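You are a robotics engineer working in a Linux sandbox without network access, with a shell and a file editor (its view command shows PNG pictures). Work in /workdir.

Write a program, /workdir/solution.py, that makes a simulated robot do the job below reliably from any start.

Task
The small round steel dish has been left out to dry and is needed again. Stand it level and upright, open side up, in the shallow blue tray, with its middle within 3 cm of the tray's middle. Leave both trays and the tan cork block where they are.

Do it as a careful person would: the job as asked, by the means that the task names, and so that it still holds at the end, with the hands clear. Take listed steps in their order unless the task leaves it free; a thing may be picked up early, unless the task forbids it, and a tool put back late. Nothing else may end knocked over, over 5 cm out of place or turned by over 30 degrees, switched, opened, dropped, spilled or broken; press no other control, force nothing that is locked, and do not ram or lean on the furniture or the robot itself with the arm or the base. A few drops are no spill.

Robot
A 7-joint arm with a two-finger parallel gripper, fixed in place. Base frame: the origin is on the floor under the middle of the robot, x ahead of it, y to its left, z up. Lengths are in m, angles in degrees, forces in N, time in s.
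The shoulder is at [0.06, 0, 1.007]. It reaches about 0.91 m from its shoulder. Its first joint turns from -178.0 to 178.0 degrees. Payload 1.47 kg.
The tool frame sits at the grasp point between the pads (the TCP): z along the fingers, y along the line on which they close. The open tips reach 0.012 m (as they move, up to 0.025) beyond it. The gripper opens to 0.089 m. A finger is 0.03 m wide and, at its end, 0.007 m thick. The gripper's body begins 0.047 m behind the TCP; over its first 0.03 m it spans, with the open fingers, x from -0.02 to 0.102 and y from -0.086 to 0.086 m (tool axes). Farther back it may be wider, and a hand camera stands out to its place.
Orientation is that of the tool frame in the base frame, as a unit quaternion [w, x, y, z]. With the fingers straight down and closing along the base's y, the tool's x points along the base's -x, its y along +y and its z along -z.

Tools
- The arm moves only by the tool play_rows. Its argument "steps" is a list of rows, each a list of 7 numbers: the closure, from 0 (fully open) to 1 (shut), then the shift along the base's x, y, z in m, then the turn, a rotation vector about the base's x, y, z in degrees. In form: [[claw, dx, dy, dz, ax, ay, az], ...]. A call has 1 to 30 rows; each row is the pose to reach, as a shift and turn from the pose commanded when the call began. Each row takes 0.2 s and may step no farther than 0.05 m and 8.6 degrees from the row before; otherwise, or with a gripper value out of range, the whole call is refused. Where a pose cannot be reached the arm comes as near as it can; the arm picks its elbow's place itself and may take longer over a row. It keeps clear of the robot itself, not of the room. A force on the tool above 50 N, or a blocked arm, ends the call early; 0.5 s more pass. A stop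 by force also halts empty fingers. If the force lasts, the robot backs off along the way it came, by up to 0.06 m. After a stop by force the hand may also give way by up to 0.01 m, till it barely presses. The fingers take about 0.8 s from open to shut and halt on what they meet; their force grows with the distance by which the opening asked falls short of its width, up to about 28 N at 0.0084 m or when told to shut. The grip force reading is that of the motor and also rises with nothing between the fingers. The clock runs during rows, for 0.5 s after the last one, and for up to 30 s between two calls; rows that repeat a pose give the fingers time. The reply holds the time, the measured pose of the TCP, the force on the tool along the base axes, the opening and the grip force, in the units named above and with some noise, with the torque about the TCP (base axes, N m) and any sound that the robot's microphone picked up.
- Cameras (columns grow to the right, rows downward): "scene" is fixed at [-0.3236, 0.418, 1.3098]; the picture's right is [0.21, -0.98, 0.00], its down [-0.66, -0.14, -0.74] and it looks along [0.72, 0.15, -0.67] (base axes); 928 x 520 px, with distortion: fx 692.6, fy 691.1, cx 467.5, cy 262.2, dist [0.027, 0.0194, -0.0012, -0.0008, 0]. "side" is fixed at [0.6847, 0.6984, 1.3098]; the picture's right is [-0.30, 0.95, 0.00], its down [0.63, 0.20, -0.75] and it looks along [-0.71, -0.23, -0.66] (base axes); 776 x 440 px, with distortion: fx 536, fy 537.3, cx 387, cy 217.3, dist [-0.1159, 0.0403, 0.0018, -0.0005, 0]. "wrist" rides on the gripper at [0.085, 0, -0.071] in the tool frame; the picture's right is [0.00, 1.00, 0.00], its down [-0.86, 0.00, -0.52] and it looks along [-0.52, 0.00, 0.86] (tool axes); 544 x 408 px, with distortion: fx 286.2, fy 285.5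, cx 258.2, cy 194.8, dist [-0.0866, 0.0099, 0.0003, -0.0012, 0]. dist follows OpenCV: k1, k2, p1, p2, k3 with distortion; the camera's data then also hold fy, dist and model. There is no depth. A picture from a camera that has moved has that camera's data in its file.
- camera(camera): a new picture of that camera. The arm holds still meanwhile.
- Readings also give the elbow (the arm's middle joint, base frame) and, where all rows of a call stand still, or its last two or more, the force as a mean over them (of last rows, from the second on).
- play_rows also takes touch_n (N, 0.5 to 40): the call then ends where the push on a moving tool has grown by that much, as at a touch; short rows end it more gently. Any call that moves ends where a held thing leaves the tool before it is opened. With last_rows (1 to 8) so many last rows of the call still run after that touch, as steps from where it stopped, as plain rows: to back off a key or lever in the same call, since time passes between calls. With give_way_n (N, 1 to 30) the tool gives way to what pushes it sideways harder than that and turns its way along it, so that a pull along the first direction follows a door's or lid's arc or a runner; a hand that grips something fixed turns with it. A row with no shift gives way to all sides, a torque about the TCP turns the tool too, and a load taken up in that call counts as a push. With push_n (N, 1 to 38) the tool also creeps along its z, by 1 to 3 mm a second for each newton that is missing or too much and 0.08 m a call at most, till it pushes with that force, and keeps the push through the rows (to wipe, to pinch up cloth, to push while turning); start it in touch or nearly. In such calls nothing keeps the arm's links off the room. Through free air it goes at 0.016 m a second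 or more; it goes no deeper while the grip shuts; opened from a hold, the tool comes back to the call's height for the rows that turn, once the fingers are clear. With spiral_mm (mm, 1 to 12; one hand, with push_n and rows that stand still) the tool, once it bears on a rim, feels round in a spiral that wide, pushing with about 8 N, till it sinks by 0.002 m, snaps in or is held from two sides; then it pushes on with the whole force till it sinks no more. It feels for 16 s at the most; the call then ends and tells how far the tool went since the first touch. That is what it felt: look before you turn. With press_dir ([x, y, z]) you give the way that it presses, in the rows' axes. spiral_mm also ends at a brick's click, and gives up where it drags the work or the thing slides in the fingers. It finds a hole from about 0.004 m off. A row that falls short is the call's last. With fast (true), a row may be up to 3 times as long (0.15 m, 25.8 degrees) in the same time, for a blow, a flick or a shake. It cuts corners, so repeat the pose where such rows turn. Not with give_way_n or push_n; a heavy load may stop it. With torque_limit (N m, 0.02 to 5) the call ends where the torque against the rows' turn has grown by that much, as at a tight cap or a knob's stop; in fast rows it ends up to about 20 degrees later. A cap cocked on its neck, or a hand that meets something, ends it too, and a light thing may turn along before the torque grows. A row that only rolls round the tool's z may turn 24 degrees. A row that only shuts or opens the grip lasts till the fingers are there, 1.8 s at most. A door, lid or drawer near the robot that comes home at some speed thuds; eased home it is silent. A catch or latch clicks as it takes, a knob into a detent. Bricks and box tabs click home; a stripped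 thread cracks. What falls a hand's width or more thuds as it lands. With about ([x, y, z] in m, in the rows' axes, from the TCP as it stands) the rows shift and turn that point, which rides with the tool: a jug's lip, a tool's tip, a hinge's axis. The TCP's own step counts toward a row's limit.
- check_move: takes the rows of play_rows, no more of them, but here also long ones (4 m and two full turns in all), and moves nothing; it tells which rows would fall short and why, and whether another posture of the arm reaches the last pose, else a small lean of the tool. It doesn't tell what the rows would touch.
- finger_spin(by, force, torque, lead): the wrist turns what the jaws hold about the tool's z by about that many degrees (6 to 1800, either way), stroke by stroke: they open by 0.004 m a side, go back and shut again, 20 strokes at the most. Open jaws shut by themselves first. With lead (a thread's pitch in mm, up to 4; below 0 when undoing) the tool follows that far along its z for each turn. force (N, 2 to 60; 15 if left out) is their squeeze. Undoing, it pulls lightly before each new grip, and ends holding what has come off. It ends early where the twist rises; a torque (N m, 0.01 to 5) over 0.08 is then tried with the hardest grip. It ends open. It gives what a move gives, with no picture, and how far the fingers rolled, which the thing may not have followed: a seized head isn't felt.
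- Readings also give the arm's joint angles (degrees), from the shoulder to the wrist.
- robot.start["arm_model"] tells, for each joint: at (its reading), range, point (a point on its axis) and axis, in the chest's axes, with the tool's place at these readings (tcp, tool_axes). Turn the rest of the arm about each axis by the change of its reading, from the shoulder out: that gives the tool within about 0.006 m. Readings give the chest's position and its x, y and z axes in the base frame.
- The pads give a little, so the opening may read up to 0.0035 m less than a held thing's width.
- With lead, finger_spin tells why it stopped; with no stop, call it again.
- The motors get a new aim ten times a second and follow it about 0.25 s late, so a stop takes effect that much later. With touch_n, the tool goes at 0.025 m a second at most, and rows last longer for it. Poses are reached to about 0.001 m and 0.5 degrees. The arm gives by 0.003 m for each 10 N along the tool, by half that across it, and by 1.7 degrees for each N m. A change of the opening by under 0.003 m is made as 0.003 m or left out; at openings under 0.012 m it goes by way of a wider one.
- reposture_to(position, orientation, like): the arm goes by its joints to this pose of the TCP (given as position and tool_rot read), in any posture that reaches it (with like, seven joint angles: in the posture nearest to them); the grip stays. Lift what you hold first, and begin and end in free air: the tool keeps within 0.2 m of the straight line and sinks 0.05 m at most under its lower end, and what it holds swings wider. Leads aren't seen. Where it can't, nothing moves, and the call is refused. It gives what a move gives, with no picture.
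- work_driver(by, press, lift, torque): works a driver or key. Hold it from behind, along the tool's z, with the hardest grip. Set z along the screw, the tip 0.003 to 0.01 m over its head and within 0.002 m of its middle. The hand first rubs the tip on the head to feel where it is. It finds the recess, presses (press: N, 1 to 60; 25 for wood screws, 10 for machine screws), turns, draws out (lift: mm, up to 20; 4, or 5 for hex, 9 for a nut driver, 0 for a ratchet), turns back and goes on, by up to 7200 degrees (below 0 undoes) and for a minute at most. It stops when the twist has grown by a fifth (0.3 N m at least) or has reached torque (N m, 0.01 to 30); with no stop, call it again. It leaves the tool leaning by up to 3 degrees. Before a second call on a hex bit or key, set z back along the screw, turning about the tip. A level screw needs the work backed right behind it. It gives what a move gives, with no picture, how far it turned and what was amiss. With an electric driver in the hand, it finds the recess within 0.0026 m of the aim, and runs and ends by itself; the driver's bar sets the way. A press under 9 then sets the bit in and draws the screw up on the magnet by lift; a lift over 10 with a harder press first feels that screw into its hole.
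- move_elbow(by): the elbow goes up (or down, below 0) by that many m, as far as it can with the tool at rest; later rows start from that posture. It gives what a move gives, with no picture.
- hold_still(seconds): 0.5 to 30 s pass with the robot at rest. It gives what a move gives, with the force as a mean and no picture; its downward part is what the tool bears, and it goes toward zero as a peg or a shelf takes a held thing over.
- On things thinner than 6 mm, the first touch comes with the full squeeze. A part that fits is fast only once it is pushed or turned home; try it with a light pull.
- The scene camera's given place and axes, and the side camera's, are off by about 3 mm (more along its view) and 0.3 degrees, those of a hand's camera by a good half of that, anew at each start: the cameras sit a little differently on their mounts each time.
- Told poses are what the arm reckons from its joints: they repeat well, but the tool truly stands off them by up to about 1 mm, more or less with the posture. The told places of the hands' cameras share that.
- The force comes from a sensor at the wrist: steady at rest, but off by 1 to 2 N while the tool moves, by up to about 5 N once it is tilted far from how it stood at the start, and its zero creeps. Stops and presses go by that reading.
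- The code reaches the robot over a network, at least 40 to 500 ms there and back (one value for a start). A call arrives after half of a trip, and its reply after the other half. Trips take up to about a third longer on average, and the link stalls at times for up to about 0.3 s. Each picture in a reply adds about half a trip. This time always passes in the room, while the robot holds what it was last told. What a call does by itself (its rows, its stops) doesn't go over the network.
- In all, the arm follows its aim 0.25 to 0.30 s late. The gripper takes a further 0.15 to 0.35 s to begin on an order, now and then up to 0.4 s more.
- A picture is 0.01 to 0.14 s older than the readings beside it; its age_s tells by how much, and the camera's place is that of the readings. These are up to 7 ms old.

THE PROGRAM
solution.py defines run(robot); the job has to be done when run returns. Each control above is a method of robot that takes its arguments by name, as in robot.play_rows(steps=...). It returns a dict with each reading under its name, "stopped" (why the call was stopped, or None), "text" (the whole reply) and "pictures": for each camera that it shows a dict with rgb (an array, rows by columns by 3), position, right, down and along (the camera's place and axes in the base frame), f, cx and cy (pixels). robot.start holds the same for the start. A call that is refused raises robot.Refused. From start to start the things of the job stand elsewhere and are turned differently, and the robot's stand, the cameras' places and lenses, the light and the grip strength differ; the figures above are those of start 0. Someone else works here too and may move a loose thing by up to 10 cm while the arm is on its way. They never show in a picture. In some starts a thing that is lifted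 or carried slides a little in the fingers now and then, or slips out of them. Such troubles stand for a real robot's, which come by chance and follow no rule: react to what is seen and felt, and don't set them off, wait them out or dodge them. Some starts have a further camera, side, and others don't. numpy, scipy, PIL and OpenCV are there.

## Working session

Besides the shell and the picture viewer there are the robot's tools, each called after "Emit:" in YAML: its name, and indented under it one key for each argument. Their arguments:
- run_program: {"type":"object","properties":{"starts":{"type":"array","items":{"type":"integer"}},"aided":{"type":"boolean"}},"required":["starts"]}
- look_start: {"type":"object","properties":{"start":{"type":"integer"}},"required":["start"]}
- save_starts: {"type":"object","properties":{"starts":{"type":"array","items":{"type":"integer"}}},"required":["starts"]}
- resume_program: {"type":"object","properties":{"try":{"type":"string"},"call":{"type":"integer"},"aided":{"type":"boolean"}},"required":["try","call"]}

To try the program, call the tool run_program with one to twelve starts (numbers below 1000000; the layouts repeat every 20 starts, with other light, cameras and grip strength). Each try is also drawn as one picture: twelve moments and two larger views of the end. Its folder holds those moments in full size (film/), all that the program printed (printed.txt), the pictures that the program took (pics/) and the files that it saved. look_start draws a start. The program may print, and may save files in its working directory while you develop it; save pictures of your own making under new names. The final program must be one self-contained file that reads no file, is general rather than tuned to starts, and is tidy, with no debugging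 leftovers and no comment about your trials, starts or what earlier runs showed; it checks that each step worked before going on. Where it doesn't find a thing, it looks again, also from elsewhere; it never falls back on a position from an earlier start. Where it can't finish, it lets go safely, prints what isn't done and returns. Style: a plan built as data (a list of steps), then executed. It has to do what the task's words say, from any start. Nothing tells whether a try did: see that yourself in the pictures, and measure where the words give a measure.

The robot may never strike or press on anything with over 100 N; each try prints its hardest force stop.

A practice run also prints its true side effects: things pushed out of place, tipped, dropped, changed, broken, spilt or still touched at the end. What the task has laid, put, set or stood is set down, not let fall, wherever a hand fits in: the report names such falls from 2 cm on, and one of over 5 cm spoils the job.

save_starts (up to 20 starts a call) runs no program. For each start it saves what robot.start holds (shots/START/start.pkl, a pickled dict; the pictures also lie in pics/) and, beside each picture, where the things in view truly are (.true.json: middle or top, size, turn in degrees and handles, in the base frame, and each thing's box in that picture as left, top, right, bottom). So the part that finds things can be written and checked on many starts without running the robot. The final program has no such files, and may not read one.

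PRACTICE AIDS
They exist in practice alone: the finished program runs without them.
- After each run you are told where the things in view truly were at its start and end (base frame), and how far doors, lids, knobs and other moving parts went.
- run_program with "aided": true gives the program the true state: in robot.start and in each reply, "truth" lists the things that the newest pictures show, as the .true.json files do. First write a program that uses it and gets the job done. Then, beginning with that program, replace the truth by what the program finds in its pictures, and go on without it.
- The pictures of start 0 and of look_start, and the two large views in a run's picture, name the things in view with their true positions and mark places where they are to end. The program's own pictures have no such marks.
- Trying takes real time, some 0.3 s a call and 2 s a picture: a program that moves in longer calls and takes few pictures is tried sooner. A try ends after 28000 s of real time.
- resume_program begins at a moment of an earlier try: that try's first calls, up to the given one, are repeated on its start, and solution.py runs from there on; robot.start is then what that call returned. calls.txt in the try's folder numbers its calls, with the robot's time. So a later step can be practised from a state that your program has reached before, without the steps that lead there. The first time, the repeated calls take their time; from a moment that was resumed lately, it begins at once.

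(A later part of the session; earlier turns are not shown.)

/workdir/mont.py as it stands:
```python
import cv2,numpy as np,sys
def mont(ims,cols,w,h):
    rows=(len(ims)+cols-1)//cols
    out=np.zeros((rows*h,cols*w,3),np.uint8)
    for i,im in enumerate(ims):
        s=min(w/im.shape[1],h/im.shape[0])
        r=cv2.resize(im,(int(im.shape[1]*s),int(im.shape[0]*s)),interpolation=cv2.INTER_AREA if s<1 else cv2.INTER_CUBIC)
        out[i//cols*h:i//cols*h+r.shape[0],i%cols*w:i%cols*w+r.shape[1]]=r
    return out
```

View /workdir/runs/002_start0/film.png

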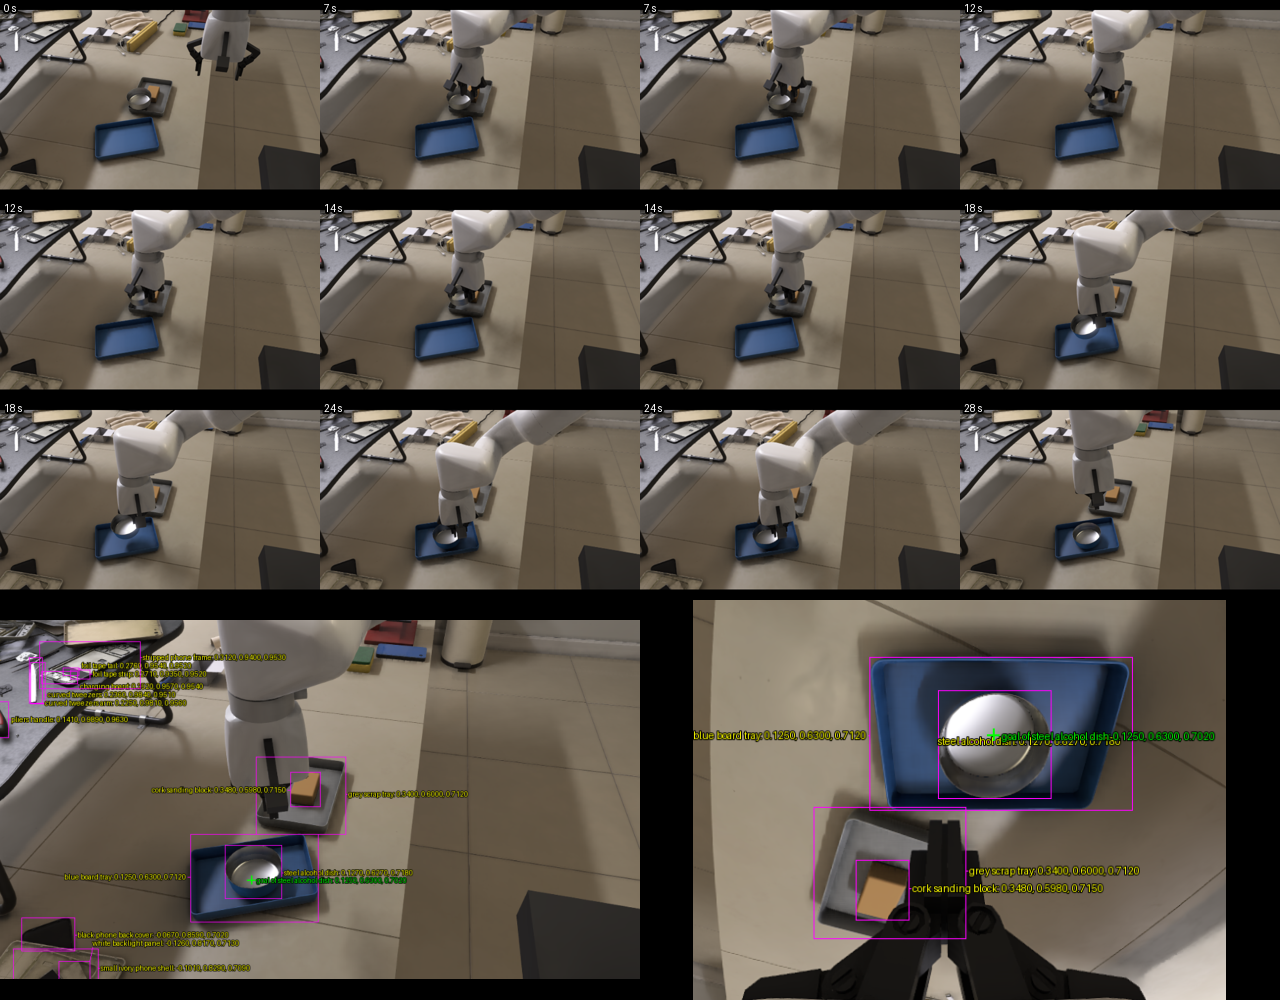

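```bash
cd /workdir; python3 -c "
from mont import *
ims=[cv2.imread(f'runs/002_start0/pics/{n:03d}_wrist.png') for n in (3,5,10,12,16,20,25,29,31)]
cv2.imwrite('v/z.png',mont(ims,3,544,408))
"
```

```text
(no output)
```

View /workdir/v/z.png

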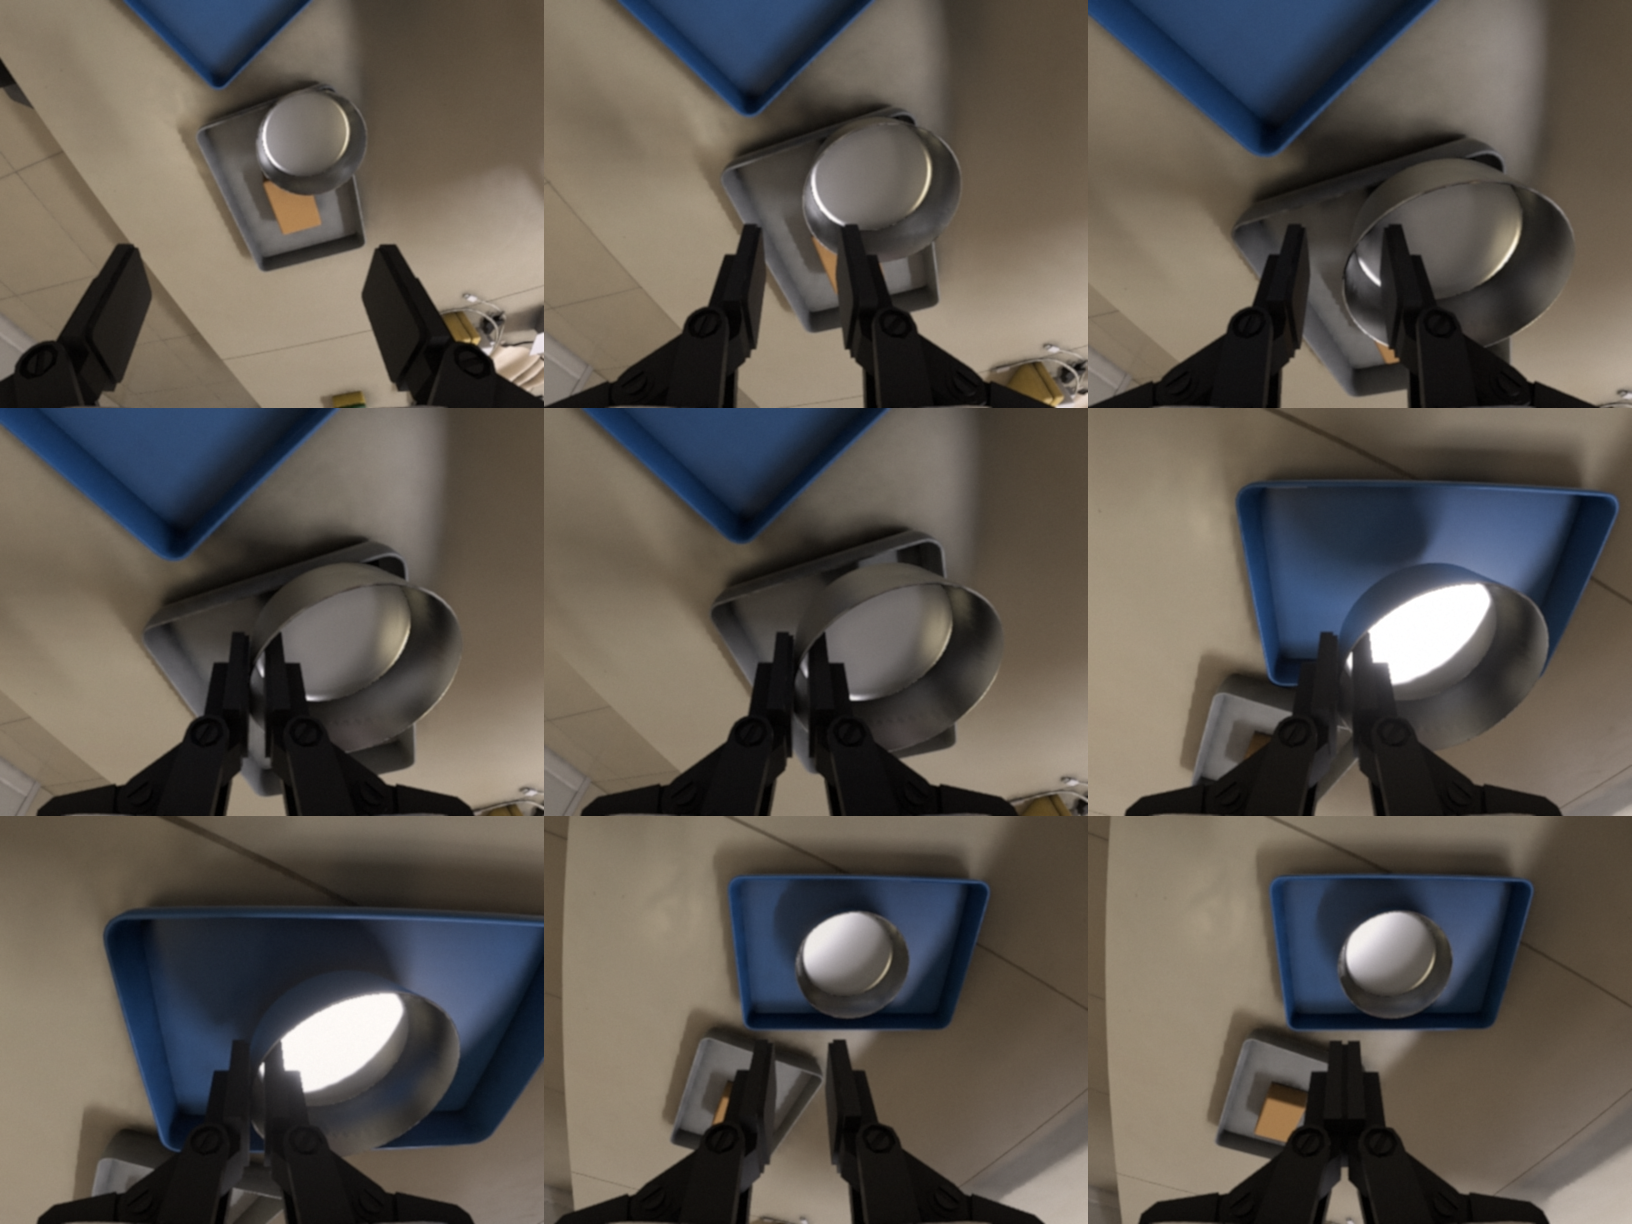

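```bash
cd /workdir; cat > solution.py <<'E'
import numpy as np, pickle
from scipy.spatial.transform import Rotation as Rot

def Rof(r):
    w,x,y,z=r['tool_rot']; return Rot.from_quat([x,y,z,w])
def down(psi,lean=0):
    c,s=np.cos(psi),np.sin(psi)
    return Rot.from_matrix(np.array([[c,s,0],[s,-c,0],[0,0,-1]]).T)*Rot.from_euler('x',-lean,degrees=True)

def run(robot):
    S={'r':robot.start,'claw':0.0,'p':np.array(robot.start['position']),'R':Rof(robot.start)}; T={}; log=[]
    def note(r,tag):
        for t in r.get('truth',[]):
            o=T.get(t['name'])
            if o and 'centre' in t and 'dish' not in t['name'] and np.linalg.norm(np.subtract(o['centre'],t['centre']))>0.004: print('  MOVED',t['name'],o['centre'],t['centre'],o['yaw'],t['yaw'])
            T[t['name']]=t
        D=T['steel alcohol dish']
        if 'position' in r:
            S['r']=r
            print(tag,r.get('t'),r.get('position'),r.get('mean force',r.get('wrist_force')),r.get('opening'),r.get('gripper_force'),np.round(r.get('joint angles')).astype(int).tolist(),r['stopped'] or '')
        else: print('     ',tag,D['centre'],D['tilt'],D['yaw'])
        if r.get('pictures'): log.append((tag,r['pictures'],dict(T),{k:v for k,v in S['r'].items() if k not in('pictures','truth')}))
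    def go(p,R,claw=None,v=0.04,tag='',**kw):
        if claw is not None: S['claw']=claw
        d=np.array(p)-S['p']; rv=(R*S['R'].inv()).as_rotvec(degrees=True)
        n=int(min(30,max(1,np.ceil(np.linalg.norm(d)/v),np.ceil(np.linalg.norm(rv)/8))))
        rows=[[S['claw'],*(d*k/n),*(rv*k/n)] for k in range(1,n+1)]
        r=robot.play_rows(steps=[[float(a) for a in x] for x in rows],**kw); note(r,tag)
        if r['stopped']: S['p']=np.array(r['position']); S['R']=Rof(r)
        else: S['p']=np.array(p,float); S['R']=R
        e=np.linalg.norm(S['p']-r['position'])
        if e>0.003: print('   off',e,r['text'][-200:])
        return r
    def pic(tag,*cs):
        for c in cs:
            if c in robot.start['pictures']: r=robot.camera(camera=c); note(r,tag+' '+c)
    note(robot.start,'start')
    def grasp():
        dish=np.array(T['steel alcohol dish']['centre'])
        az=np.arctan2(dish[1],dish[0]-0.06); u=np.array([np.cos(az),np.sin(az),0])
        g=dish-0.043*u; g[2]=dish[2]+0.016+0.003
        return g,az,u
    g,az,u=grasp(); R=down(az+np.pi/2,8); x=R.as_matrix()[:,0]; z=R.as_matrix()[:,2]
    q=robot.start['joint angles']
    if abs(q[2])>35:
        p=S['p'].copy(); a0=np.arctan2(p[1],p[0]-0.06); R0=down(a0+np.pi/2); xx,yy,zz,w=R0.as_quat()
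        try:
            r=robot.reposture_to(position=p.tolist(),orientation=[w,xx,yy,zz],like=[float(np.degrees(a0)),0,0,120,0,60,-90]); note(r,'repost')
            S['p']=np.array(r['position']); S['R']=Rof(r)
        except robot.Refused as e: print('refused',e)
    go(g-0.17*z-0.07*x,R,tag='lookA'); pic('lookA','wrist','scene','side')
    g,az,u=grasp(); R=down(az+np.pi/2,8); z=R.as_matrix()[:,2]
    go(g-0.11*z+0.02*x,R,tag='lookB'); pic('lookB','wrist')
    for attempt in range(3):
        for i in range(3):
            g,az,u=grasp(); R=down(az+np.pi/2,8); z=R.as_matrix()[:,2]
            go(g-0.06*z,R,claw=0.65,tag='low'); pic('low','wrist')
            if np.linalg.norm(grasp()[0]-g)<0.003: break
        go(g,R,tag='down',touch_n=4,v=0.01); pic('down','wrist')
        go(g,R,claw=1,tag='shut'); pic('shut','wrist')
        h=g.copy(); h[2]=0.785
        go(h,R,tag='lift',v=0.01); note(robot.hold_still(seconds=0.5),'still'); pic('lift','wrist','scene')
        ok=True
        for i in range(3):
            if S['r']['opening']<0.002: ok=False;break
            tray=np.array(T['board tray']['top']); ty=np.radians(T['board tray']['yaw'])
            a1=np.arctan2(tray[1],tray[0]-0.06); d=(ty-a1+np.pi/2)%np.pi-np.pi/2; a2=a1+np.sign(d)*max(0,abs(d)-0.5)
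            u2=np.array([np.cos(a2),np.sin(a2),0]); R2=down(a2+np.pi/2,8)
            p=tray-0.043*u2; p[2]=h[2]
            go(p,R2,tag='carry',v=0.025); pic('carry','wrist','scene','side')
            if np.linalg.norm(tray-T['board tray']['top'])<0.003: break
        if ok and S['r']['opening']>0.002:
            p[2]=tray[2]+0.035-0.008
            r=go(p,R2,tag='touch',touch_n=3,v=0.004); note(robot.hold_still(seconds=0.5),'still'); pic('set','wrist')
            if S['r']['opening']>0.002: break
        go(S['p']+[0,0,0.12],S['R'],claw=0,tag='lost'); pic('lost','wrist','scene','side')
    p=S['p'].copy(); z=R2.as_matrix()[:,2]
    go(p,R2,claw=0.75,tag='open')
    go(p-0.14*z,R2,tag='up'); pic('up','wrist','scene','side')
    pickle.dump(log,open('log.pkl','wb'))
E
```

```text
(no output)
```

Emit:
run_program:
  starts: [1,5,16,19]
  aided: true

```text
start 1: the program crashed; ended at 3 s after 1 calls; force stops 0; side effects: none; picture: runs/003_start1/film.png
truly, at the start (base frame, m): steel alcohol dish middle [0.644, 0.319, 0.742], turned -45.0 degrees; board tray top [0.229, 0.484, 0.702], turned 133.0 degrees; blue board tray middle [0.229, 0.484, 0.712], turned 133.0 degrees; empty red can middle [0.327, 0.757, 0.768], turned -87.0 degrees
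truly, at the end (base frame, m): steel alcohol dish middle [0.644, 0.319, 0.742], turned -45.0 degrees; board tray top [0.229, 0.484, 0.702], turned 133.0 degrees; cork sanding block middle [0.67, 0.249, 0.715], turned -45.0 degrees; grey scrap tray middle [0.665, 0.255, 0.712], turned -45.0 degrees; tiny screw middle [0.816, 0.54, 0.951], turned 95.0 degrees; near board catch middle [0.827, 0.554, 0.953], slid to -0.0 (shut 0.0, open 0.001); stripped phone frame middle [0.885, 0.515, 0.953], turned -61.0 degrees; foil tape strip middle [0.853, 0.541, 0.952], turned -61.0 degrees; foil tape tail middle [0.87, 0.55, 0.952], turned to -0.2 degrees (shut 0.0, open 100.0); charging board middle [0.855, 0.57, 0.954], turned -61.0 degrees; gold phone back cover middle [0.974, 0.454, 0.961], turned -102.0 degrees; foil tape tail middle [0.884, 0.558, 0.952], turned to 0.2 degrees (shut 0.0, open 100.0); tiny screw middle [0.72, 0.647, 0.951], turned 165.0 degrees; curved tweezers middle [0.862, 0.6, 0.951], turned -10.0 degrees; curved tweezers arm middle [0.852, 0.606, 0.956], turned to -0.0 degrees (shut 0.0, open 4.0)
truly, parts that move: near board catch slides from 0 (shut) to 1 (open) mm: -0 at the start, -0 to -0 on the way, -0 at the end; foil tape tail turns from 0 (shut) to 100 (open) degrees: -0.2 at the start, -0.2 to -0.2 on the way, -0.2 at the end; foil tape tail turns from 0 (shut) to 100 (open) degrees: 0.2 at the start, 0.2 to 0.2 on the way, 0.2 at the end; curved tweezers arm turns from 0 (shut) to 4 (open) degrees: -0 at the start, -0 to -0 on the way, -0 at the end
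start 0.0 [0.1621, 0.4071, 0.9682] [0.0, 0.0, 0.0] 0.0888 0.1 [76, -9, 0, 127, 0, 62, -104] 
Traceback (most recent call last):
  File "solution.py", line 51, in run
    go(g-0.17*z-0.07*x,R,tag='lookA'); pic('lookA','wrist','scene','side')
    ~~^^^^^^^^^^^^^^^^^^^^^^^^^^^^^^^
  File "solution.py", line 28, in go
    r=robot.play_rows(steps=[[float(a) for a in x] for x in rows],**kw); note(r,tag)
                                                                         ~~~~^^^^^^^
  File "solution.py", line 15, in note
    if o and 'centre' in t and 'dish' not in t['name'] and np.linalg.norm(np.subtract(o['centre'],t['centre']))>0.004: print('  MOVED',t['name'],o['centre'],t['centre'],o['yaw'],t['yaw'])
                                                                                                                                                                         ~^^^^^^^
KeyError: 'yaw'

start 5: the program crashed; ended at 5 s after 2 calls; force stops 0; side effects: none; picture: runs/003_start5/film.png
truly, at the start (base frame, m): steel alcohol dish middle [0.679, 0.283, 0.742], turned -45.0 degrees; board tray top [0.305, 0.513, 0.702], turned 169.0 degrees; cork sanding block middle [0.706, 0.213, 0.715], turned -45.0 degrees; grey scrap tray middle [0.7, 0.219, 0.712], turned -45.0 degrees
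truly, at the end (base frame, m): steel alcohol dish middle [0.679, 0.283, 0.742], turned -45.0 degrees; board tray top [0.305, 0.513, 0.702], turned 169.0 degrees; cork sanding block middle [0.706, 0.213, 0.715], turned -45.0 degrees; grey scrap tray middle [0.7, 0.219, 0.712], turned -45.0 degrees; foil tape strip middle [0.888, 0.505, 0.952], turned -61.0 degrees; stripped phone frame middle [0.921, 0.48, 0.953], turned -61.0 degrees; foil tape tail middle [0.906, 0.515, 0.952], turned to -0.2 degrees (shut 0.0, open 100.0); charging board middle [0.89, 0.534, 0.954], turned -61.0 degrees; gold phone back cover middle [1.009, 0.418, 0.961], turned -102.0 degrees; foil tape tail middle [0.92, 0.523, 0.952], turned to 0.2 degrees (shut 0.0, open 100.0); narrow charger lead tip middle [1.015, 0.106, 0.703], turned -136.0 degrees; curved tweezers middle [0.898, 0.564, 0.951], turned -10.0 degrees; curved tweezers arm middle [0.888, 0.57, 0.956], turned to -0.0 degrees (shut 0.0, open 4.0)
truly, parts that move: foil tape tail turns from 0 (shut) to 100 (open) degrees: -0.2 at the start, -0.2 to -0.2 on the way, -0.2 at the end; foil tape tail turns from 0 (shut) to 100 (open) degrees: 0.2 at the start, 0.2 to 0.2 on the way, 0.2 at the end; curved tweezers arm turns from 0 (shut) to 4 (open) degrees: -0 at the start, -0 to -0 on the way, -0 at the end
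start 0.0 [0.5306, -0.0608, 0.9167] [0.0, 0.0, 0.0] 0.0888 0.1 [-85, 44, 92, 117, -47, 72, -153] 
repost 2.6 [0.5307, -0.0606, 0.9171] [-0.3, 0.3, 0.0] 0.0888 0.1 [-10, 4, 3, 121, 0, 55, -90] 
Traceback (most recent call last):
  File "solution.py", line 51, in run
    go(g-0.17*z-0.07*x,R,tag='lookA'); pic('lookA','wrist','scene','side')
    ~~^^^^^^^^^^^^^^^^^^^^^^^^^^^^^^^
  File "solution.py", line 28, in go
    r=robot.play_rows(steps=[[float(a) for a in x] for x in rows],**kw); note(r,tag)
                                                                         ~~~~^^^^^^^
  File "solution.py", line 15, in note
    if o and 'centre' in t and 'dish' not in t['name'] and np.linalg.norm(np.subtract(o['centre'],t['centre']))>0.004: print('  MOVED',t['name'],o['centre'],t['centre'],o['yaw'],t['yaw'])
                                                                                                                                                                         ~^^^^^^^
KeyError: 'yaw'

start 16: the program crashed; ended at 4 s after 1 calls; force stops 0; side effects: none; picture: runs/003_start16/film.png
truly, at the start (base frame, m): steel alcohol dish middle [0.18, 0.73, 0.742], turned 0.0 degrees; board tray top [0.007, 0.72, 0.702], turned 28.0 degrees
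truly, at the end (base frame, m): steel alcohol dish middle [0.18, 0.73, 0.742], turned 0.0 degrees; board tray top [0.007, 0.72, 0.702], turned 28.0 degrees; cork sanding block middle [0.248, 0.7, 0.715], turned 0.0 degrees; grey scrap tray middle [0.24, 0.7, 0.712], turned 0.0 degrees; blue board tray middle [0.007, 0.72, 0.712], turned 28.0 degrees; stripped phone frame middle [0.212, 1.04, 0.953], turned -16.0 degrees; foil tape strip middle [0.171, 1.035, 0.952], turned -16.0 degrees; foil tape tail middle [0.176, 1.054, 0.952], turned to -0.2 degrees (shut 0.0, open 100.0); charging board middle [0.152, 1.057, 0.954], turned -16.0 degrees; gold phone back cover middle [0.318, 1.059, 0.961], turned -57.0 degrees; foil tape tail middle [0.181, 1.07, 0.952], turned to 0.2 degrees (shut 0.0, open 100.0); narrow charger lead tip middle [0.543, 0.843, 0.703], turned -91.0 degrees; dark phone frame middle [0.342, 1.071, 0.955], turned -62.0 degrees; wide charger lead tip middle [0.518, 0.909, 0.703], turned -135.0 degrees; curved tweezers middle [0.136, 1.084, 0.951], turned 35.0 degrees; curved tweezers arm middle [0.125, 1.081, 0.956], turned to -0.0 degrees (shut 0.0, open 4.0)
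truly, parts that move: foil tape tail turns from 0 (shut) to 100 (open) degrees: -0.2 at the start, -0.2 to -0.2 on the way, -0.2 at the end; foil tape tail turns from 0 (shut) to 100 (open) degrees: 0.2 at the start, 0.2 to 0.2 on the way, 0.2 at the end; curved tweezers arm turns from 0 (shut) to 4 (open) degrees: -0 at the start, -0 to -0 on the way, -0 at the end
start 0.0 [0.3452, 0.2774, 0.9841] [0.0, 0.0, 0.0] 0.0889 0.0 [43, -14, 1, 129, 0, 65, -136] 
Traceback (most recent call last):
  File "solution.py", line 51, in run
    go(g-0.17*z-0.07*x,R,tag='lookA'); pic('lookA','wrist','scene','side')
    ~~^^^^^^^^^^^^^^^^^^^^^^^^^^^^^^^
  File "solution.py", line 28, in go
    r=robot.play_rows(steps=[[float(a) for a in x] for x in rows],**kw); note(r,tag)
                                                                         ~~~~^^^^^^^
  File "solution.py", line 15, in note
    if o and 'centre' in t and 'dish' not in t['name'] and np.linalg.norm(np.subtract(o['centre'],t['centre']))>0.004: print('  MOVED',t['name'],o['centre'],t['centre'],o['yaw'],t['yaw'])
                                                                                                                                                                         ~^^^^^^^
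KeyError: 'yaw'

start 19: the program crashed; ended at 7 s after 2 calls; force stops 0; side effects: none; picture: runs/003_start19/film.png
truly, at the start (base frame, m): steel alcohol dish middle [0.644, 0.248, 0.742], turned -45.0 degrees; board tray top [0.23, 0.453, 0.702], turned -75.0 degrees; cork sanding block middle [0.67, 0.178, 0.715], turned -45.0 degrees; grey scrap tray middle [0.665, 0.184, 0.712], turned -45.0 degrees
truly, at the end (base frame, m): steel alcohol dish middle [0.644, 0.248, 0.742], turned -45.0 degrees; board tray top [0.23, 0.453, 0.702], turned -75.0 degrees; cork sanding block middle [0.67, 0.178, 0.715], turned -45.0 degrees; grey scrap tray middle [0.665, 0.184, 0.712], turned -45.0 degrees; foil tape strip middle [0.853, 0.47, 0.952], turned -61.0 degrees; stripped phone frame middle [0.885, 0.445, 0.953], turned -61.0 degrees; foil tape tail middle [0.87, 0.48, 0.952], turned to -0.2 degrees (shut 0.0, open 100.0); charging board middle [0.855, 0.499, 0.954], turned -61.0 degrees; gold phone back cover middle [0.974, 0.383, 0.961], turned -102.0 degrees; foil tape tail middle [0.884, 0.488, 0.952], turned to 0.2 degrees (shut 0.0, open 100.0); narrow charger lead tip middle [0.98, 0.071, 0.703], turned -136.0 degrees; dark phone frame middle [0.999, 0.375, 0.955], turned -107.0 degrees; curved tweezers arm middle [0.852, 0.535, 0.956], turned to -0.0 degrees (shut 0.0, open 4.0)
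truly, parts that move: foil tape tail turns from 0 (shut) to 100 (open) degrees: -0.2 at the start, -0.2 to -0.2 on the way, -0.2 at the end; foil tape tail turns from 0 (shut) to 100 (open) degrees: 0.2 at the start, 0.2 to 0.2 on the way, 0.2 at the end; curved tweezers arm turns from 0 (shut) to 4 (open) degrees: -0 at the start, -0 to -0 on the way, -0 at the end
start 0.0 [0.4615, -0.0356, 1.0026] [0.0, 0.0, 0.0] 0.0888 0.0 [80, 62, -117, 121, 52, 96, 131] 
repost 5.2 [0.4615, -0.0361, 1.0025] [0.2, 0.2, -0.1] 0.0888 0.0 [-4, -14, -1, 126, 0, 68, -90] 
Traceback (most recent call last):
  File "solution.py", line 51, in run
    go(g-0.17*z-0.07*x,R,tag='lookA'); pic('lookA','wrist','scene','side')
    ~~^^^^^^^^^^^^^^^^^^^^^^^^^^^^^^^
  File "solution.py", line 28, in go
    r=robot.play_rows(steps=[[float(a) for a in x] for x in rows],**kw); note(r,tag)
                                                                         ~~~~^^^^^^^
  File "solution.py", line 15, in note
    if o and 'centre' in t and 'dish' not in t['name'] and np.linalg.norm(np.subtract(o['centre'],t['centre']))>0.004: print('  MOVED',t['name'],o['centre'],t['centre'],o['yaw'],t['yaw'])
                                                                                                                                                                         ~^^^^^^^
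KeyError: 'yaw'
```

```bash
cd /workdir; python3 - <<'E'
s=open('solution.py').read()
s=s.replace("if o and 'centre' in t and 'dish' not in t['name']","if o and 'centre' in t and any(k in t['name'] for k in ('tray','cork','can'))")
s=s.replace("def run(robot):\n","def run(robot):\n    import sys; sys.stdout=open('out.txt','w',buffering=1)\n")
open('solution.py','w').write(s)
E
```

```text
(no output)
```

Emit:
run_program:
  starts: [1,5,16,19,2,3,4,6]
  aided: true

```text
start 1: the program ran to its end; ended at 39 s after 46 calls; force stops 0; side effects: none; picture: runs/004_start1/film.png
truly, at the start (base frame, m): steel alcohol dish middle [0.644, 0.319, 0.742], turned -45.0 degrees; board tray top [0.229, 0.484, 0.702], turned 133.0 degrees; blue board tray middle [0.229, 0.484, 0.712], turned 133.0 degrees; empty red can middle [0.327, 0.757, 0.768], turned -87.0 degrees
truly, at the end (base frame, m): steel alcohol dish middle [0.23, 0.483, 0.718], turned -48.0 degrees; board tray top [0.229, 0.484, 0.702], turned 133.0 degrees; blue board tray middle [0.229, 0.484, 0.712], turned 133.0 degrees; empty red can middle [0.327, 0.757, 0.768], turned -87.0 degrees; white backlight panel middle [0.489, 0.738, 0.713], turned -83.0 degrees; small ivory phone shell middle [0.514, 0.729, 0.709], turned -50.0 degrees
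truly, parts that move: near board catch slides from 0 (shut) to 1 (open) mm: -0 at the start, -0 to -0 on the way, -0 at the end; foil tape tail turns from 0 (shut) to 100 (open) degrees: -0.2 at the start, -0.2 to -0.2 on the way, -0.2 at the end; foil tape tail turns from 0 (shut) to 100 (open) degrees: 0.2 at the start, 0.2 to 0.2 on the way, 0.2 at the end; curved tweezers arm turns from 0 (shut) to 4 (open) degrees: -0 at the start, -0 to -0 on the way, -0 at the end

start 5: the program ran to its end; ended at 30 s after 29 calls; force stops 0; side effects: none; picture: runs/004_start5/film.png
truly, at the start (base frame, m): steel alcohol dish middle [0.679, 0.283, 0.742], turned -45.0 degrees; board tray top [0.305, 0.513, 0.702], turned 169.0 degrees; cork sanding block middle [0.706, 0.213, 0.715], turned -45.0 degrees; grey scrap tray middle [0.7, 0.219, 0.712], turned -45.0 degrees
truly, at the end (base frame, m): steel alcohol dish middle [0.304, 0.512, 0.718], turned -53.0 degrees; board tray top [0.305, 0.513, 0.702], turned 169.0 degrees; blue board tray middle [0.305, 0.513, 0.712], turned 169.0 degrees; empty red can middle [0.362, 0.721, 0.768], turned -87.0 degrees; glue crumb middle [0.413, 0.663, 0.701], turned 105.0 degrees; white backlight panel middle [0.524, 0.702, 0.713], turned -83.0 degrees; white tablet back cover middle [0.501, 0.744, 0.707], turned -44.0 degrees; small ivory phone shell middle [0.55, 0.693, 0.709], turned -50.0 degrees; half-peeled display middle [0.522, 0.739, 0.712], turned -77.0 degrees; black phone back cover middle [0.595, 0.69, 0.702], turned -7.0 degrees
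truly, parts that move: foil tape tail turns from 0 (shut) to 100 (open) degrees: -0.2 at the start, -0.2 to -0.2 on the way, -0.2 at the end; foil tape tail turns from 0 (shut) to 100 (open) degrees: 0.2 at the start, 0.2 to 0.2 on the way, 0.2 at the end; curved tweezers arm turns from 0 (shut) to 4 (open) degrees: -0 at the start, -0 to -0 on the way, -0 at the end; pliers handle turns from 0 (shut) to 38 (open) degrees: 0 at the start, 0 to 0 on the way, 0 at the end

start 16: the program ran to its end; ended at 27 s after 28 calls; force stops 0; side effects: none; picture: runs/004_start16/film.png
truly, at the start (base frame, m): steel alcohol dish middle [0.18, 0.73, 0.742], turned 0.0 degrees; board tray top [0.007, 0.72, 0.702], turned 28.0 degrees
truly, at the end (base frame, m): steel alcohol dish middle [0.006, 0.718, 0.718], turned -25.0 degrees; board tray top [0.007, 0.72, 0.702], turned 28.0 degrees; blue board tray middle [0.007, 0.72, 0.712], turned 28.0 degrees; grey scrap tray middle [0.24, 0.7, 0.712], turned 0.0 degrees; cork sanding block middle [0.248, 0.7, 0.715], turned 0.0 degrees; small ivory phone shell middle [-0.201, 0.929, 0.709], turned -5.0 degrees; white backlight panel middle [-0.226, 0.917, 0.713], turned -38.0 degrees; black phone back cover middle [-0.167, 0.959, 0.702], turned 38.0 degrees; empty red can middle [-0.354, 0.816, 0.768], turned -42.0 degrees; half-peeled display middle [-0.254, 0.942, 0.712], turned -32.0 degrees; white tablet back cover middle [-0.272, 0.931, 0.707], turned 1.0 degrees; brass stud middle [-0.082, 1.071, 0.954], turned 143.0 degrees; foil tape strip middle [0.171, 1.035, 0.952], turned -16.0 degrees; charging board middle [0.152, 1.057, 0.954], turned -16.0 degrees; pliers handle middle [0.041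, 1.089, 0.963], turned to 0.0 degrees (shut 0.0, open 38.0); foil tape tail middle [0.176, 1.054, 0.952], turned to -0.2 degrees (shut 0.0, open 100.0)
truly, parts that move: foil tape tail turns from 0 (shut) to 100 (open) degrees: -0.2 at the start, -0.2 to -0.2 on the way, -0.2 at the end; foil tape tail turns from 0 (shut) to 100 (open) degrees: 0.2 at the start, 0.2 to 0.2 on the way, 0.2 at the end; curved tweezers arm turns from 0 (shut) to 4 (open) degrees: -0 at the start, -0 to -0 on the way, -0 at the end; pliers handle turns from 0 (shut) to 38 (open) degrees: 0 at the start, 0 to 0 on the way, 0 at the end; foil tape tail turns from 0 (shut) to 100 (open) degrees: -0.2 at the start, -0.2 to -0.2 on the way, -0.2 at the end

start 19: the program ran to its end; ended at 32 s after 29 calls; force stops 0; side effects: none; picture: runs/004_start19/film.png
truly, at the start (base frame, m): steel alcohol dish middle [0.644, 0.248, 0.742], turned -45.0 degrees; board tray top [0.23, 0.453, 0.702], turned -75.0 degrees; cork sanding block middle [0.67, 0.178, 0.715], turned -45.0 degrees; grey scrap tray middle [0.665, 0.184, 0.712], turned -45.0 degrees
truly, at the end (base frame, m): steel alcohol dish middle [0.23, 0.452, 0.718], turned 8.0 degrees; board tray top [0.23, 0.453, 0.702], turned -75.0 degrees; blue board tray middle [0.23, 0.453, 0.712], turned -75.0 degrees; empty red can middle [0.327, 0.686, 0.768], turned -87.0 degrees; white backlight panel middle [0.489, 0.667, 0.713], turned -83.0 degrees; small ivory phone shell middle [0.514, 0.658, 0.709], turned -50.0 degrees; white tablet back cover middle [0.466, 0.709, 0.707], turned -44.0 degrees; half-peeled display middle [0.486, 0.704, 0.712], turned -77.0 degrees
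truly, parts that move: foil tape tail turns from 0 (shut) to 100 (open) degrees: -0.2 at the start, -0.2 to -0.2 on the way, -0.2 at the end; foil tape tail turns from 0 (shut) to 100 (open) degrees: 0.2 at the start, 0.2 to 0.2 on the way, 0.2 at the end; curved tweezers arm turns from 0 (shut) to 4 (open) degrees: -0 at the start, -0 to -0 on the way, -0 at the end; pliers handle turns from 0 (shut) to 38 (open) degrees: 0 at the start, 0 to 0 on the way, 0 at the end

start 2: the program ran to its end; ended at 27 s after 28 calls; force stops 0; side effects: none; picture: runs/004_start2/film.png
truly, at the start (base frame, m): steel alcohol dish middle [0.28, 0.68, 0.742], turned 0.0 degrees; board tray top [0.091, 0.579, 0.702], turned -127.0 degrees; cork sanding block middle [0.348, 0.65, 0.715], turned 0.0 degrees; blue board tray middle [0.091, 0.579, 0.712], turned -127.0 degrees; grey scrap tray middle [0.34, 0.65, 0.712], turned 0.0 degrees
truly, at the end (base frame, m): steel alcohol dish middle [0.092, 0.577, 0.718], turned 7.0 degrees; board tray top [0.091, 0.579, 0.702], turned -127.0 degrees; blue board tray middle [0.091, 0.579, 0.712], turned -127.0 degrees; grey scrap tray middle [0.34, 0.65, 0.712], turned 0.0 degrees; cork sanding block middle [0.348, 0.65, 0.715], turned 0.0 degrees; empty red can middle [-0.254, 0.766, 0.768], turned -42.0 degrees; white backlight panel middle [-0.126, 0.867, 0.713], turned -38.0 degrees; small ivory phone shell middle [-0.101, 0.879, 0.709], turned -5.0 degrees
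truly, parts that move: pliers handle turns from 0 (shut) to 38 (open) degrees: 0 at the start, 0 to 0 on the way, 0 at the end

start 3: the program ran to its end; ended at 27 s after 29 calls; force stops 0; side effects: none; picture: runs/004_start3/film.png
truly, at the start (base frame, m): steel alcohol dish middle [0.573, 0.318, 0.742], turned -45.0 degrees; board tray top [0.292, 0.525, 0.702], turned -172.0 degrees; cork sanding block middle [0.6, 0.249, 0.715], turned -45.0 degrees; grey scrap tray middle [0.594, 0.255, 0.712], turned -45.0 degrees
truly, at the end (base frame, m): steel alcohol dish middle [0.292, 0.524, 0.718], turned -42.0 degrees; board tray top [0.292, 0.525, 0.702], turned -172.0 degrees; blue board tray middle [0.292, 0.525, 0.712], turned -172.0 degrees; glue crumb middle [0.307, 0.698, 0.701], turned 105.0 degrees; empty red can middle [0.256, 0.757, 0.768], turned -87.0 degrees; white backlight panel middle [0.418, 0.738, 0.713], turned -83.0 degrees; small ivory phone shell middle [0.444, 0.729, 0.709], turned -50.0 degrees; white tablet back cover middle [0.395, 0.78, 0.707], turned -44.0 degrees; half-peeled display middle [0.416, 0.775, 0.712], turned -77.0 degrees; black phone back cover middle [0.489, 0.726, 0.702], turned -7.0 degrees
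truly, parts that move: foil tape tail turns from 0 (shut) to 100 (open) degrees: -0.2 at the start, -0.2 to -0.2 on the way, -0.2 at the end; foil tape tail turns from 0 (shut) to 100 (open) degrees: 0.2 at the start, 0.2 to 0.2 on the way, 0.2 at the end; curved tweezers arm turns from 0 (shut) to 4 (open) degrees: -0 at the start, -0 to -0 on the way, -0 at the end; pliers handle turns from 0 (shut) to 38 (open) degrees: 0 at the start, 0 to 0 on the way, 0 at the end

start 4: the program ran to its end; ended at 37 s after 28 calls; force stops 0; side effects: none; picture: runs/004_start4/film.png
truly, at the start (base frame, m): steel alcohol dish middle [0.644, 0.389, 0.742], turned -45.0 degrees; board tray top [0.425, 0.572, 0.702], turned 144.0 degrees; blue board tray middle [0.425, 0.572, 0.712], turned 144.0 degrees
truly, at the end (base frame, m): steel alcohol dish middle [0.426, 0.57, 0.718], turned 35.0 degrees; board tray top [0.425, 0.572, 0.702], turned 144.0 degrees; blue board tray middle [0.425, 0.572, 0.712], turned 144.0 degrees; grey scrap tray middle [0.665, 0.325, 0.712], turned -45.0 degrees; cork sanding block middle [0.67, 0.319, 0.715], turned -45.0 degrees; small ivory phone shell middle [0.514, 0.799, 0.709], turned -50.0 degrees; white backlight panel middle [0.489, 0.809, 0.713], turned -83.0 degrees; black phone back cover middle [0.559, 0.796, 0.702], turned -7.0 degrees; empty red can middle [0.326, 0.828, 0.768], turned -87.0 degrees; half-peeled display middle [0.486, 0.845, 0.712], turned -77.0 degrees; white tablet back cover middle [0.466, 0.851, 0.707], turned -44.0 degrees; foil tape strip middle [0.853, 0.611, 0.952], turned -61.0 degrees; pliers handle middle [0.799, 0.742, 0.963], turned to 0.0 degrees (shut 0.0,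 open 38.0); charging board middle [0.855, 0.641, 0.954], turned -61.0 degrees; long-nose pliers middle [0.819, 0.767, 0.964], turned 4.0 degrees; foil tape tail middle [0.87, 0.621, 0.952], turned to -0.2 degrees (shut 0.0, open 100.0)
truly, parts that move: foil tape tail turns from 0 (shut) to 100 (open) degrees: -0.2 at the start, -0.2 to -0.2 on the way, -0.2 at the end; curved tweezers arm turns from 0 (shut) to 4 (open) degrees: -0 at the start, -0 to -0 on the way, -0 at the end; pliers handle turns from 0 (shut) to 38 (open) degrees: 0 at the start, 0 to 0 on the way, 0 at the end

start 6: the program ran to its end; ended at 28 s after 28 calls; force stops 0; side effects: none; picture: runs/004_start6/film.png
truly, at the start (base frame, m): steel alcohol dish middle [0.644, 0.318, 0.742], turned -45.0 degrees; board tray top [0.307, 0.45, 0.702], turned 131.0 degrees; blue board tray middle [0.307, 0.45, 0.712], turned 131.0 degrees; empty red can middle [0.327, 0.757, 0.768], turned -87.0 degrees
truly, at the end (base frame, m): steel alcohol dish middle [0.308, 0.449, 0.718], turned 27.0 degrees; board tray top [0.307, 0.45, 0.702], turned 130.0 degrees; blue board tray middle [0.307, 0.45, 0.712], turned 130.0 degrees; empty red can middle [0.327, 0.757, 0.768], turned -87.0 degrees; grey scrap tray middle [0.665, 0.255, 0.712], turned -45.0 degrees; cork sanding block middle [0.67, 0.249, 0.715], turned -45.0 degrees; white backlight panel middle [0.489, 0.738, 0.713], turned -83.0 degrees; small ivory phone shell middle [0.514, 0.729, 0.709], turned -50.0 degrees
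truly, parts that move: near board catch slides from 0 (shut) to 1 (open) mm: -0 at the start, -0 to -0 on the way, -0 at the end; foil tape tail turns from 0 (shut) to 100 (open) degrees: -0.2 at the start, -0.2 to -0.2 on the way, -0.2 at the end; foil tape tail turns from 0 (shut) to 100 (open) degrees: 0.2 at the start, 0.2 to 0.2 on the way, 0.2 at the end; curved tweezers arm turns from 0 (shut) to 4 (open) degrees: -0 at the start, -0 to -0 on the way, -0 at the end; pliers handle turns from 0 (shut) to 38 (open) degrees: 0 at the start, 0 to 0 on the way, 0 at the end
```

```bash
cd /workdir; cat runs/004_start1/out.txt | cut -c1-170 | sed 's/stopped in row/STOP/'; for s in 5 16 19 2 3 4 6; do echo == $s; grep -E "MOVED|off|^lift|shut|lift wrist|set wrist|^touch|carry wrist|lookA w|lookB w|low w|down w" runs/004_start$s/out.txt | cut -c1-100 | grep -v "^lift\|scene" | tr '\n' '|' | tr -s ' '; echo; done
```

```text
start 0.0 [0.1621, 0.4071, 0.9682] [0.0, 0.0, 0.0] 0.0888 0.1 [76, -9, 0, 127, 0, 62, -104] 
lookA 3.3 [0.6196, 0.2253, 0.9293] [0.3, 0.1, 1.0] 0.0888 0.0 [43, 24, -25, 96, 13, 55, -105] 
      lookA wrist [0.644, 0.319, 0.742] 3 -45.0
      lookA scene [0.644, 0.319, 0.742] 3 -45.0
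      lookA side [0.644, 0.319, 0.742] 3 -45.0
lookB 4.8 [0.5836, 0.3083, 0.8699] [-0.1, 0.0, -0.3] 0.0888 0.0 [50, 28, -23, 100, 14, 46, -97] 
      lookB wrist [0.644, 0.319, 0.742] 3 -45.0
low 6.5 [0.5989, 0.2945, 0.8202] [0.1, -0.3, -0.1] 0.0304 0.1 [46, 34, -20, 100, 17, 41, -101] 
      low wrist [0.644, 0.319, 0.742] 3 -45.0
down 9.6 [0.6058, 0.2987, 0.7609] [-0.5, -0.6, 0.1] 0.0308 0.0 [45, 42, -19, 98, 21, 36, -103] 
      down wrist [0.644, 0.319, 0.742] 3 -45.0
shut 11.1 [0.6057, 0.2986, 0.7609] [-0.22, -0.34, 0.54] 0.0064 20.1 [45, 42, -19, 98, 21, 36, -103] 
      shut wrist [0.642, 0.318, 0.742] 3 -45.0
lift 12.4 [0.6062, 0.2984, 0.7852] [-0.2, -0.6, -0.9] 0.0064 20.4 [45, 39, -19, 98, 19, 38, -102] 
still 13.5 [0.6063, 0.2984, 0.7848] [0.06, -0.57, -0.81] 0.0064 20.2 [45, 39, -19, 98, 19, 38, -102] 
      lift wrist [0.643, 0.318, 0.766] 3 -45.0
      lift scene [0.643, 0.318, 0.766] 3 -45.0
carry 16.0 [0.4187, 0.3725, 0.7855] [-0.2, -0.3, 0.3] 0.0 16.6 [54, 21, -9, 125, 13, 27, -122] STOP 9: the held thing left the tool; the commanded pose is now t
      carry wrist [0.534, 0.431, 0.716] 0 -103.0
      carry scene [0.534, 0.429, 0.717] 1 -105.0
      carry side [0.535, 0.429, 0.717] 1 -106.0
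lost 17.7 [0.419, 0.3724, 0.9059] [-0.2, -0.3, -0.1] 0.0888 0.0 [55, 8, -10, 120, 6, 45, -116] 
      lost wrist [0.535, 0.429, 0.716] 0 -106.0
      lost scene [0.535, 0.429, 0.716] 0 -106.0
      lost side [0.535, 0.429, 0.716] 0 -106.0
low 20.0 [0.4971, 0.3947, 0.7945] [-0.5, -0.1, 0.2] 0.0312 0.1 [55, 31, -14, 108, 12, 34, -98] 
      low wrist [0.535, 0.429, 0.716] 0 -106.0
down 23.1 [0.5036, 0.3999, 0.7349] [-0.1, -0.1, 0.2] 0.0312 0.1 [52, 40, -10, 105, 14, 28, -99] 
      down wrist [0.535, 0.429, 0.716] 0 -106.0
shut 24.6 [0.5033, 0.4, 0.7346] [-0.2, -0.26, 0.36] 0.0064 20.5 [52, 40, -10, 105, 14, 28, -99] 
      shut wrist [0.534, 0.427, 0.716] 0 -107.0
lift 26.5 [0.5035, 0.3995, 0.7852] [0.2, -0.2, -0.4] 0.0064 20.6 [54, 34, -13, 106, 13, 34, -98] 
still 27.6 [0.5034, 0.3995, 0.7848] [0.15, -0.2, -0.38] 0.0064 20.7 [54, 34, -13, 106, 13, 34, -98] 
      lift wrist [0.534, 0.427, 0.766] 0 -107.0
      lift scene [0.534, 0.427, 0.766] 0 -107.0
carry 30.6 [0.2397, 0.4422, 0.7852] [-0.2, -0.6, -0.6] 0.0064 20.0 [58, 16, 8, 133, 7, 25, -134] 
      carry wrist [0.229, 0.483, 0.762] 1 -47.0
      carry scene [0.229, 0.483, 0.762] 1 -47.0
      carry side [0.23, 0.483, 0.762] 1 -47.0
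touch 34.5 [0.2403, 0.443, 0.7358] [-0.3, -0.5, 1.4] 0.0064 20.8 [61, 24, 6, 132, 8, 18, -135] STOP 15: the force on the tool changed by as much as was asked; t
still 35.6 [0.2396, 0.4424, 0.7358] [-0.17, -0.3, 0.78] 0.0064 20.6 [61, 24, 6, 132, 8, 18, -135] 
      set wrist [0.23, 0.483, 0.718] 0 -48.0
open 37.1 [0.2396, 0.4424, 0.7358] [-0.2, -0.4, 0.4] 0.022 0.1 [61, 24, 6, 132, 8, 18, -135] 
up 38.5 [0.2444, 0.4229, 0.8744] [-0.5, -0.3, 0.3] 0.022 0.0 [57, 2, 8, 133, 8, 39, -135] 
      up wrist [0.23, 0.483, 0.718] 0 -48.0
      up scene [0.23, 0.483, 0.718] 0 -48.0
      up side [0.23, 0.483, 0.718] 0 -48.0
== 5
 lookA wrist [0.679, 0.283, 0.742] 3 -45.0| lookB wrist [0.679, 0.283, 0.742] 3 -45.0| low wrist [0.679, 0.283, 0.742] 3 -45.0| down wrist [0.679, 0.283, 0.742] 3 -45.0|shut 12.5 [0.6403, 0.2652, 0.7607] [0.02, 0.38, 0.12] 0.0065 26.3 [15, 43, 12, 94, -13, 36, -82] | shut wrist [0.678, 0.282, 0.742] 3 -46.0| lift wrist [0.678, 0.282, 0.766] 3 -46.0| carry wrist [0.304, 0.511, 0.765] 3 -52.0|touch 24.4 [0.2651, 0.4997, 0.739] [-0.1, 0.0, 0.2] 0.0065 26.4 [60, 32, 9, 116, -23, 29, -21] stopp| set wrist [0.304, 0.512, 0.719] 2 -52.0|
== 16
 lookA wrist [0.18, 0.73, 0.742] 3 0.0| lookB wrist [0.18, 0.73, 0.742] 3 0.0| low wrist [0.18, 0.73, 0.742] 3 0.0| down wrist [0.18, 0.73, 0.742] 3 0.0|shut 11.7 [0.1734, 0.6878, 0.7616] [-0.29, -0.17, 0.53] 0.0065 27.2 [73, 54, 12, 73, -13, 46, -83] | shut wrist [0.18, 0.729, 0.742] 3 0.0| lift wrist [0.18, 0.728, 0.765] 3 0.0| carry wrist [0.005, 0.719, 0.766] 3 -24.0|touch 21.4 [-0.0163, 0.6845, 0.7396] [0.0, 0.3, 0.6] 0.0065 27.7 [94, 56, 5, 73, -13, 46, -42] stopp| set wrist [0.006, 0.718, 0.72] 3 -24.0|
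== 19
 lookA wrist [0.644, 0.248, 0.742] 3 -45.0| lookB wrist [0.644, 0.248, 0.742] 3 -45.0| low wrist [0.644, 0.248, 0.742] 3 -45.0| down wrist [0.644, 0.248, 0.742] 3 -45.0|shut 15.9 [0.6045, 0.2318, 0.7619] [-0.03, 0.03, 0.91] 0.0064 27.9 [15, 35, 9, 107, -9, 30, -84] | shut wrist [0.642, 0.248, 0.742] 3 -44.0| lift wrist [0.642, 0.247, 0.765] 3 -44.0| carry wrist [0.229, 0.452, 0.765] 3 9.0|touch 26.8 [0.2199, 0.4115, 0.7399] [-0.2, 0.4, -0.9] 0.0064 28.1 [40, 21, 24, 141, -28, 14, -78] st| set wrist [0.23, 0.452, 0.72] 3 9.0|
== 2
 lookA wrist [0.28, 0.68, 0.742] 3 0.0| lookB wrist [0.28, 0.68, 0.742] 3 0.0| low wrist [0.28, 0.68, 0.742] 3 0.0| down wrist [0.28, 0.68, 0.742] 3 0.0|shut 11.3 [0.2667, 0.6392, 0.7611] [0.28, -0.13, 0.19] 0.0065 23.6 [70, 48, 3, 83, -3, 41, -88] | shut wrist [0.28, 0.678, 0.742] 3 -1.0| lift wrist [0.28, 0.678, 0.765] 3 -1.0| carry wrist [0.091, 0.576, 0.766] 3 9.0|touch 21.9 [0.0847, 0.5369, 0.7387] [0.0, 0.0, 0.3] 0.0065 24.0 [83, 30, 4, 121, -8, 21, -78] stoppe| set wrist [0.092, 0.577, 0.72] 3 9.0|
== 3
 lookA wrist [0.573, 0.318, 0.742] 3 -45.0| lookB wrist [0.573, 0.318, 0.742] 3 -45.0| low wrist [0.573, 0.318, 0.742] 3 -45.0| down wrist [0.573, 0.318, 0.742] 3 -45.0|shut 11.9 [0.5364, 0.2954, 0.7609] [0.09, 0.14, 0.06] 0.0064 20.0 [28, 30, 4, 116, -3, 26, -88] | shut wrist [0.572, 0.317, 0.742] 3 -45.0| lift wrist [0.572, 0.317, 0.767] 3 -45.0| carry wrist [0.291, 0.524, 0.766] 3 -41.0|touch 22.3 [0.2574, 0.4995, 0.7389] [0.1, 0.1, 0.4] 0.0064 20.0 [66, 31, 3, 120, -14, 23, -45] stopp| set wrist [0.291, 0.524, 0.72] 3 -40.0|
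== 4
 lookA wrist [0.644, 0.389, 0.742] 3 -45.0| lookB wrist [0.644, 0.389, 0.742] 3 -45.0| low wrist [0.644, 0.389, 0.742] 3 -45.0| down wrist [0.644, 0.389, 0.742] 3 -45.0|shut 15.8 [0.6081, 0.3647, 0.7614] [-0.01, 0.01, 0.14] 0.0065 27.8 [49, 48, -20, 87, 22, 40, -103] | shut wrist [0.642, 0.388, 0.742] 3 -46.0| lift wrist [0.642, 0.387, 0.766] 3 -46.0| carry wrist [0.425, 0.57, 0.765] 3 36.0|touch 29.4 [0.4436, 0.5328, 0.7392] [0.1, 0.1, 0.1] 0.0065 27.3 [51, 50, 1, 82, 9, 44, -159] stopped| set wrist [0.426, 0.57, 0.72] 3 36.0|
== 6
 lookA wrist [0.644, 0.318, 0.742] 3 -45.0| lookB wrist [0.644, 0.318, 0.742] 3 -45.0| low wrist [0.644, 0.318, 0.742] 3 -45.0| down wrist [0.644, 0.318, 0.742] 3 -45.0|shut 11.9 [0.6061, 0.2974, 0.7609] [-0.02, 0.21, 0.29] 0.0065 27.6 [40, 40, -13, 99, 15, 34, -100] | shut wrist [0.643, 0.317, 0.742] 3 -47.0| lift wrist [0.643, 0.316, 0.766] 3 -47.0| carry wrist [0.308, 0.449, 0.76] 0 27.0|touch 22.5 [0.3163, 0.4081, 0.7431] [0.3, 0.2, 1.1] 0.0065 26.8 [48, 24, 9, 131, 7, 21, -143] stoppe| set wrist [0.308, 0.449, 0.718] 0 27.0|
```

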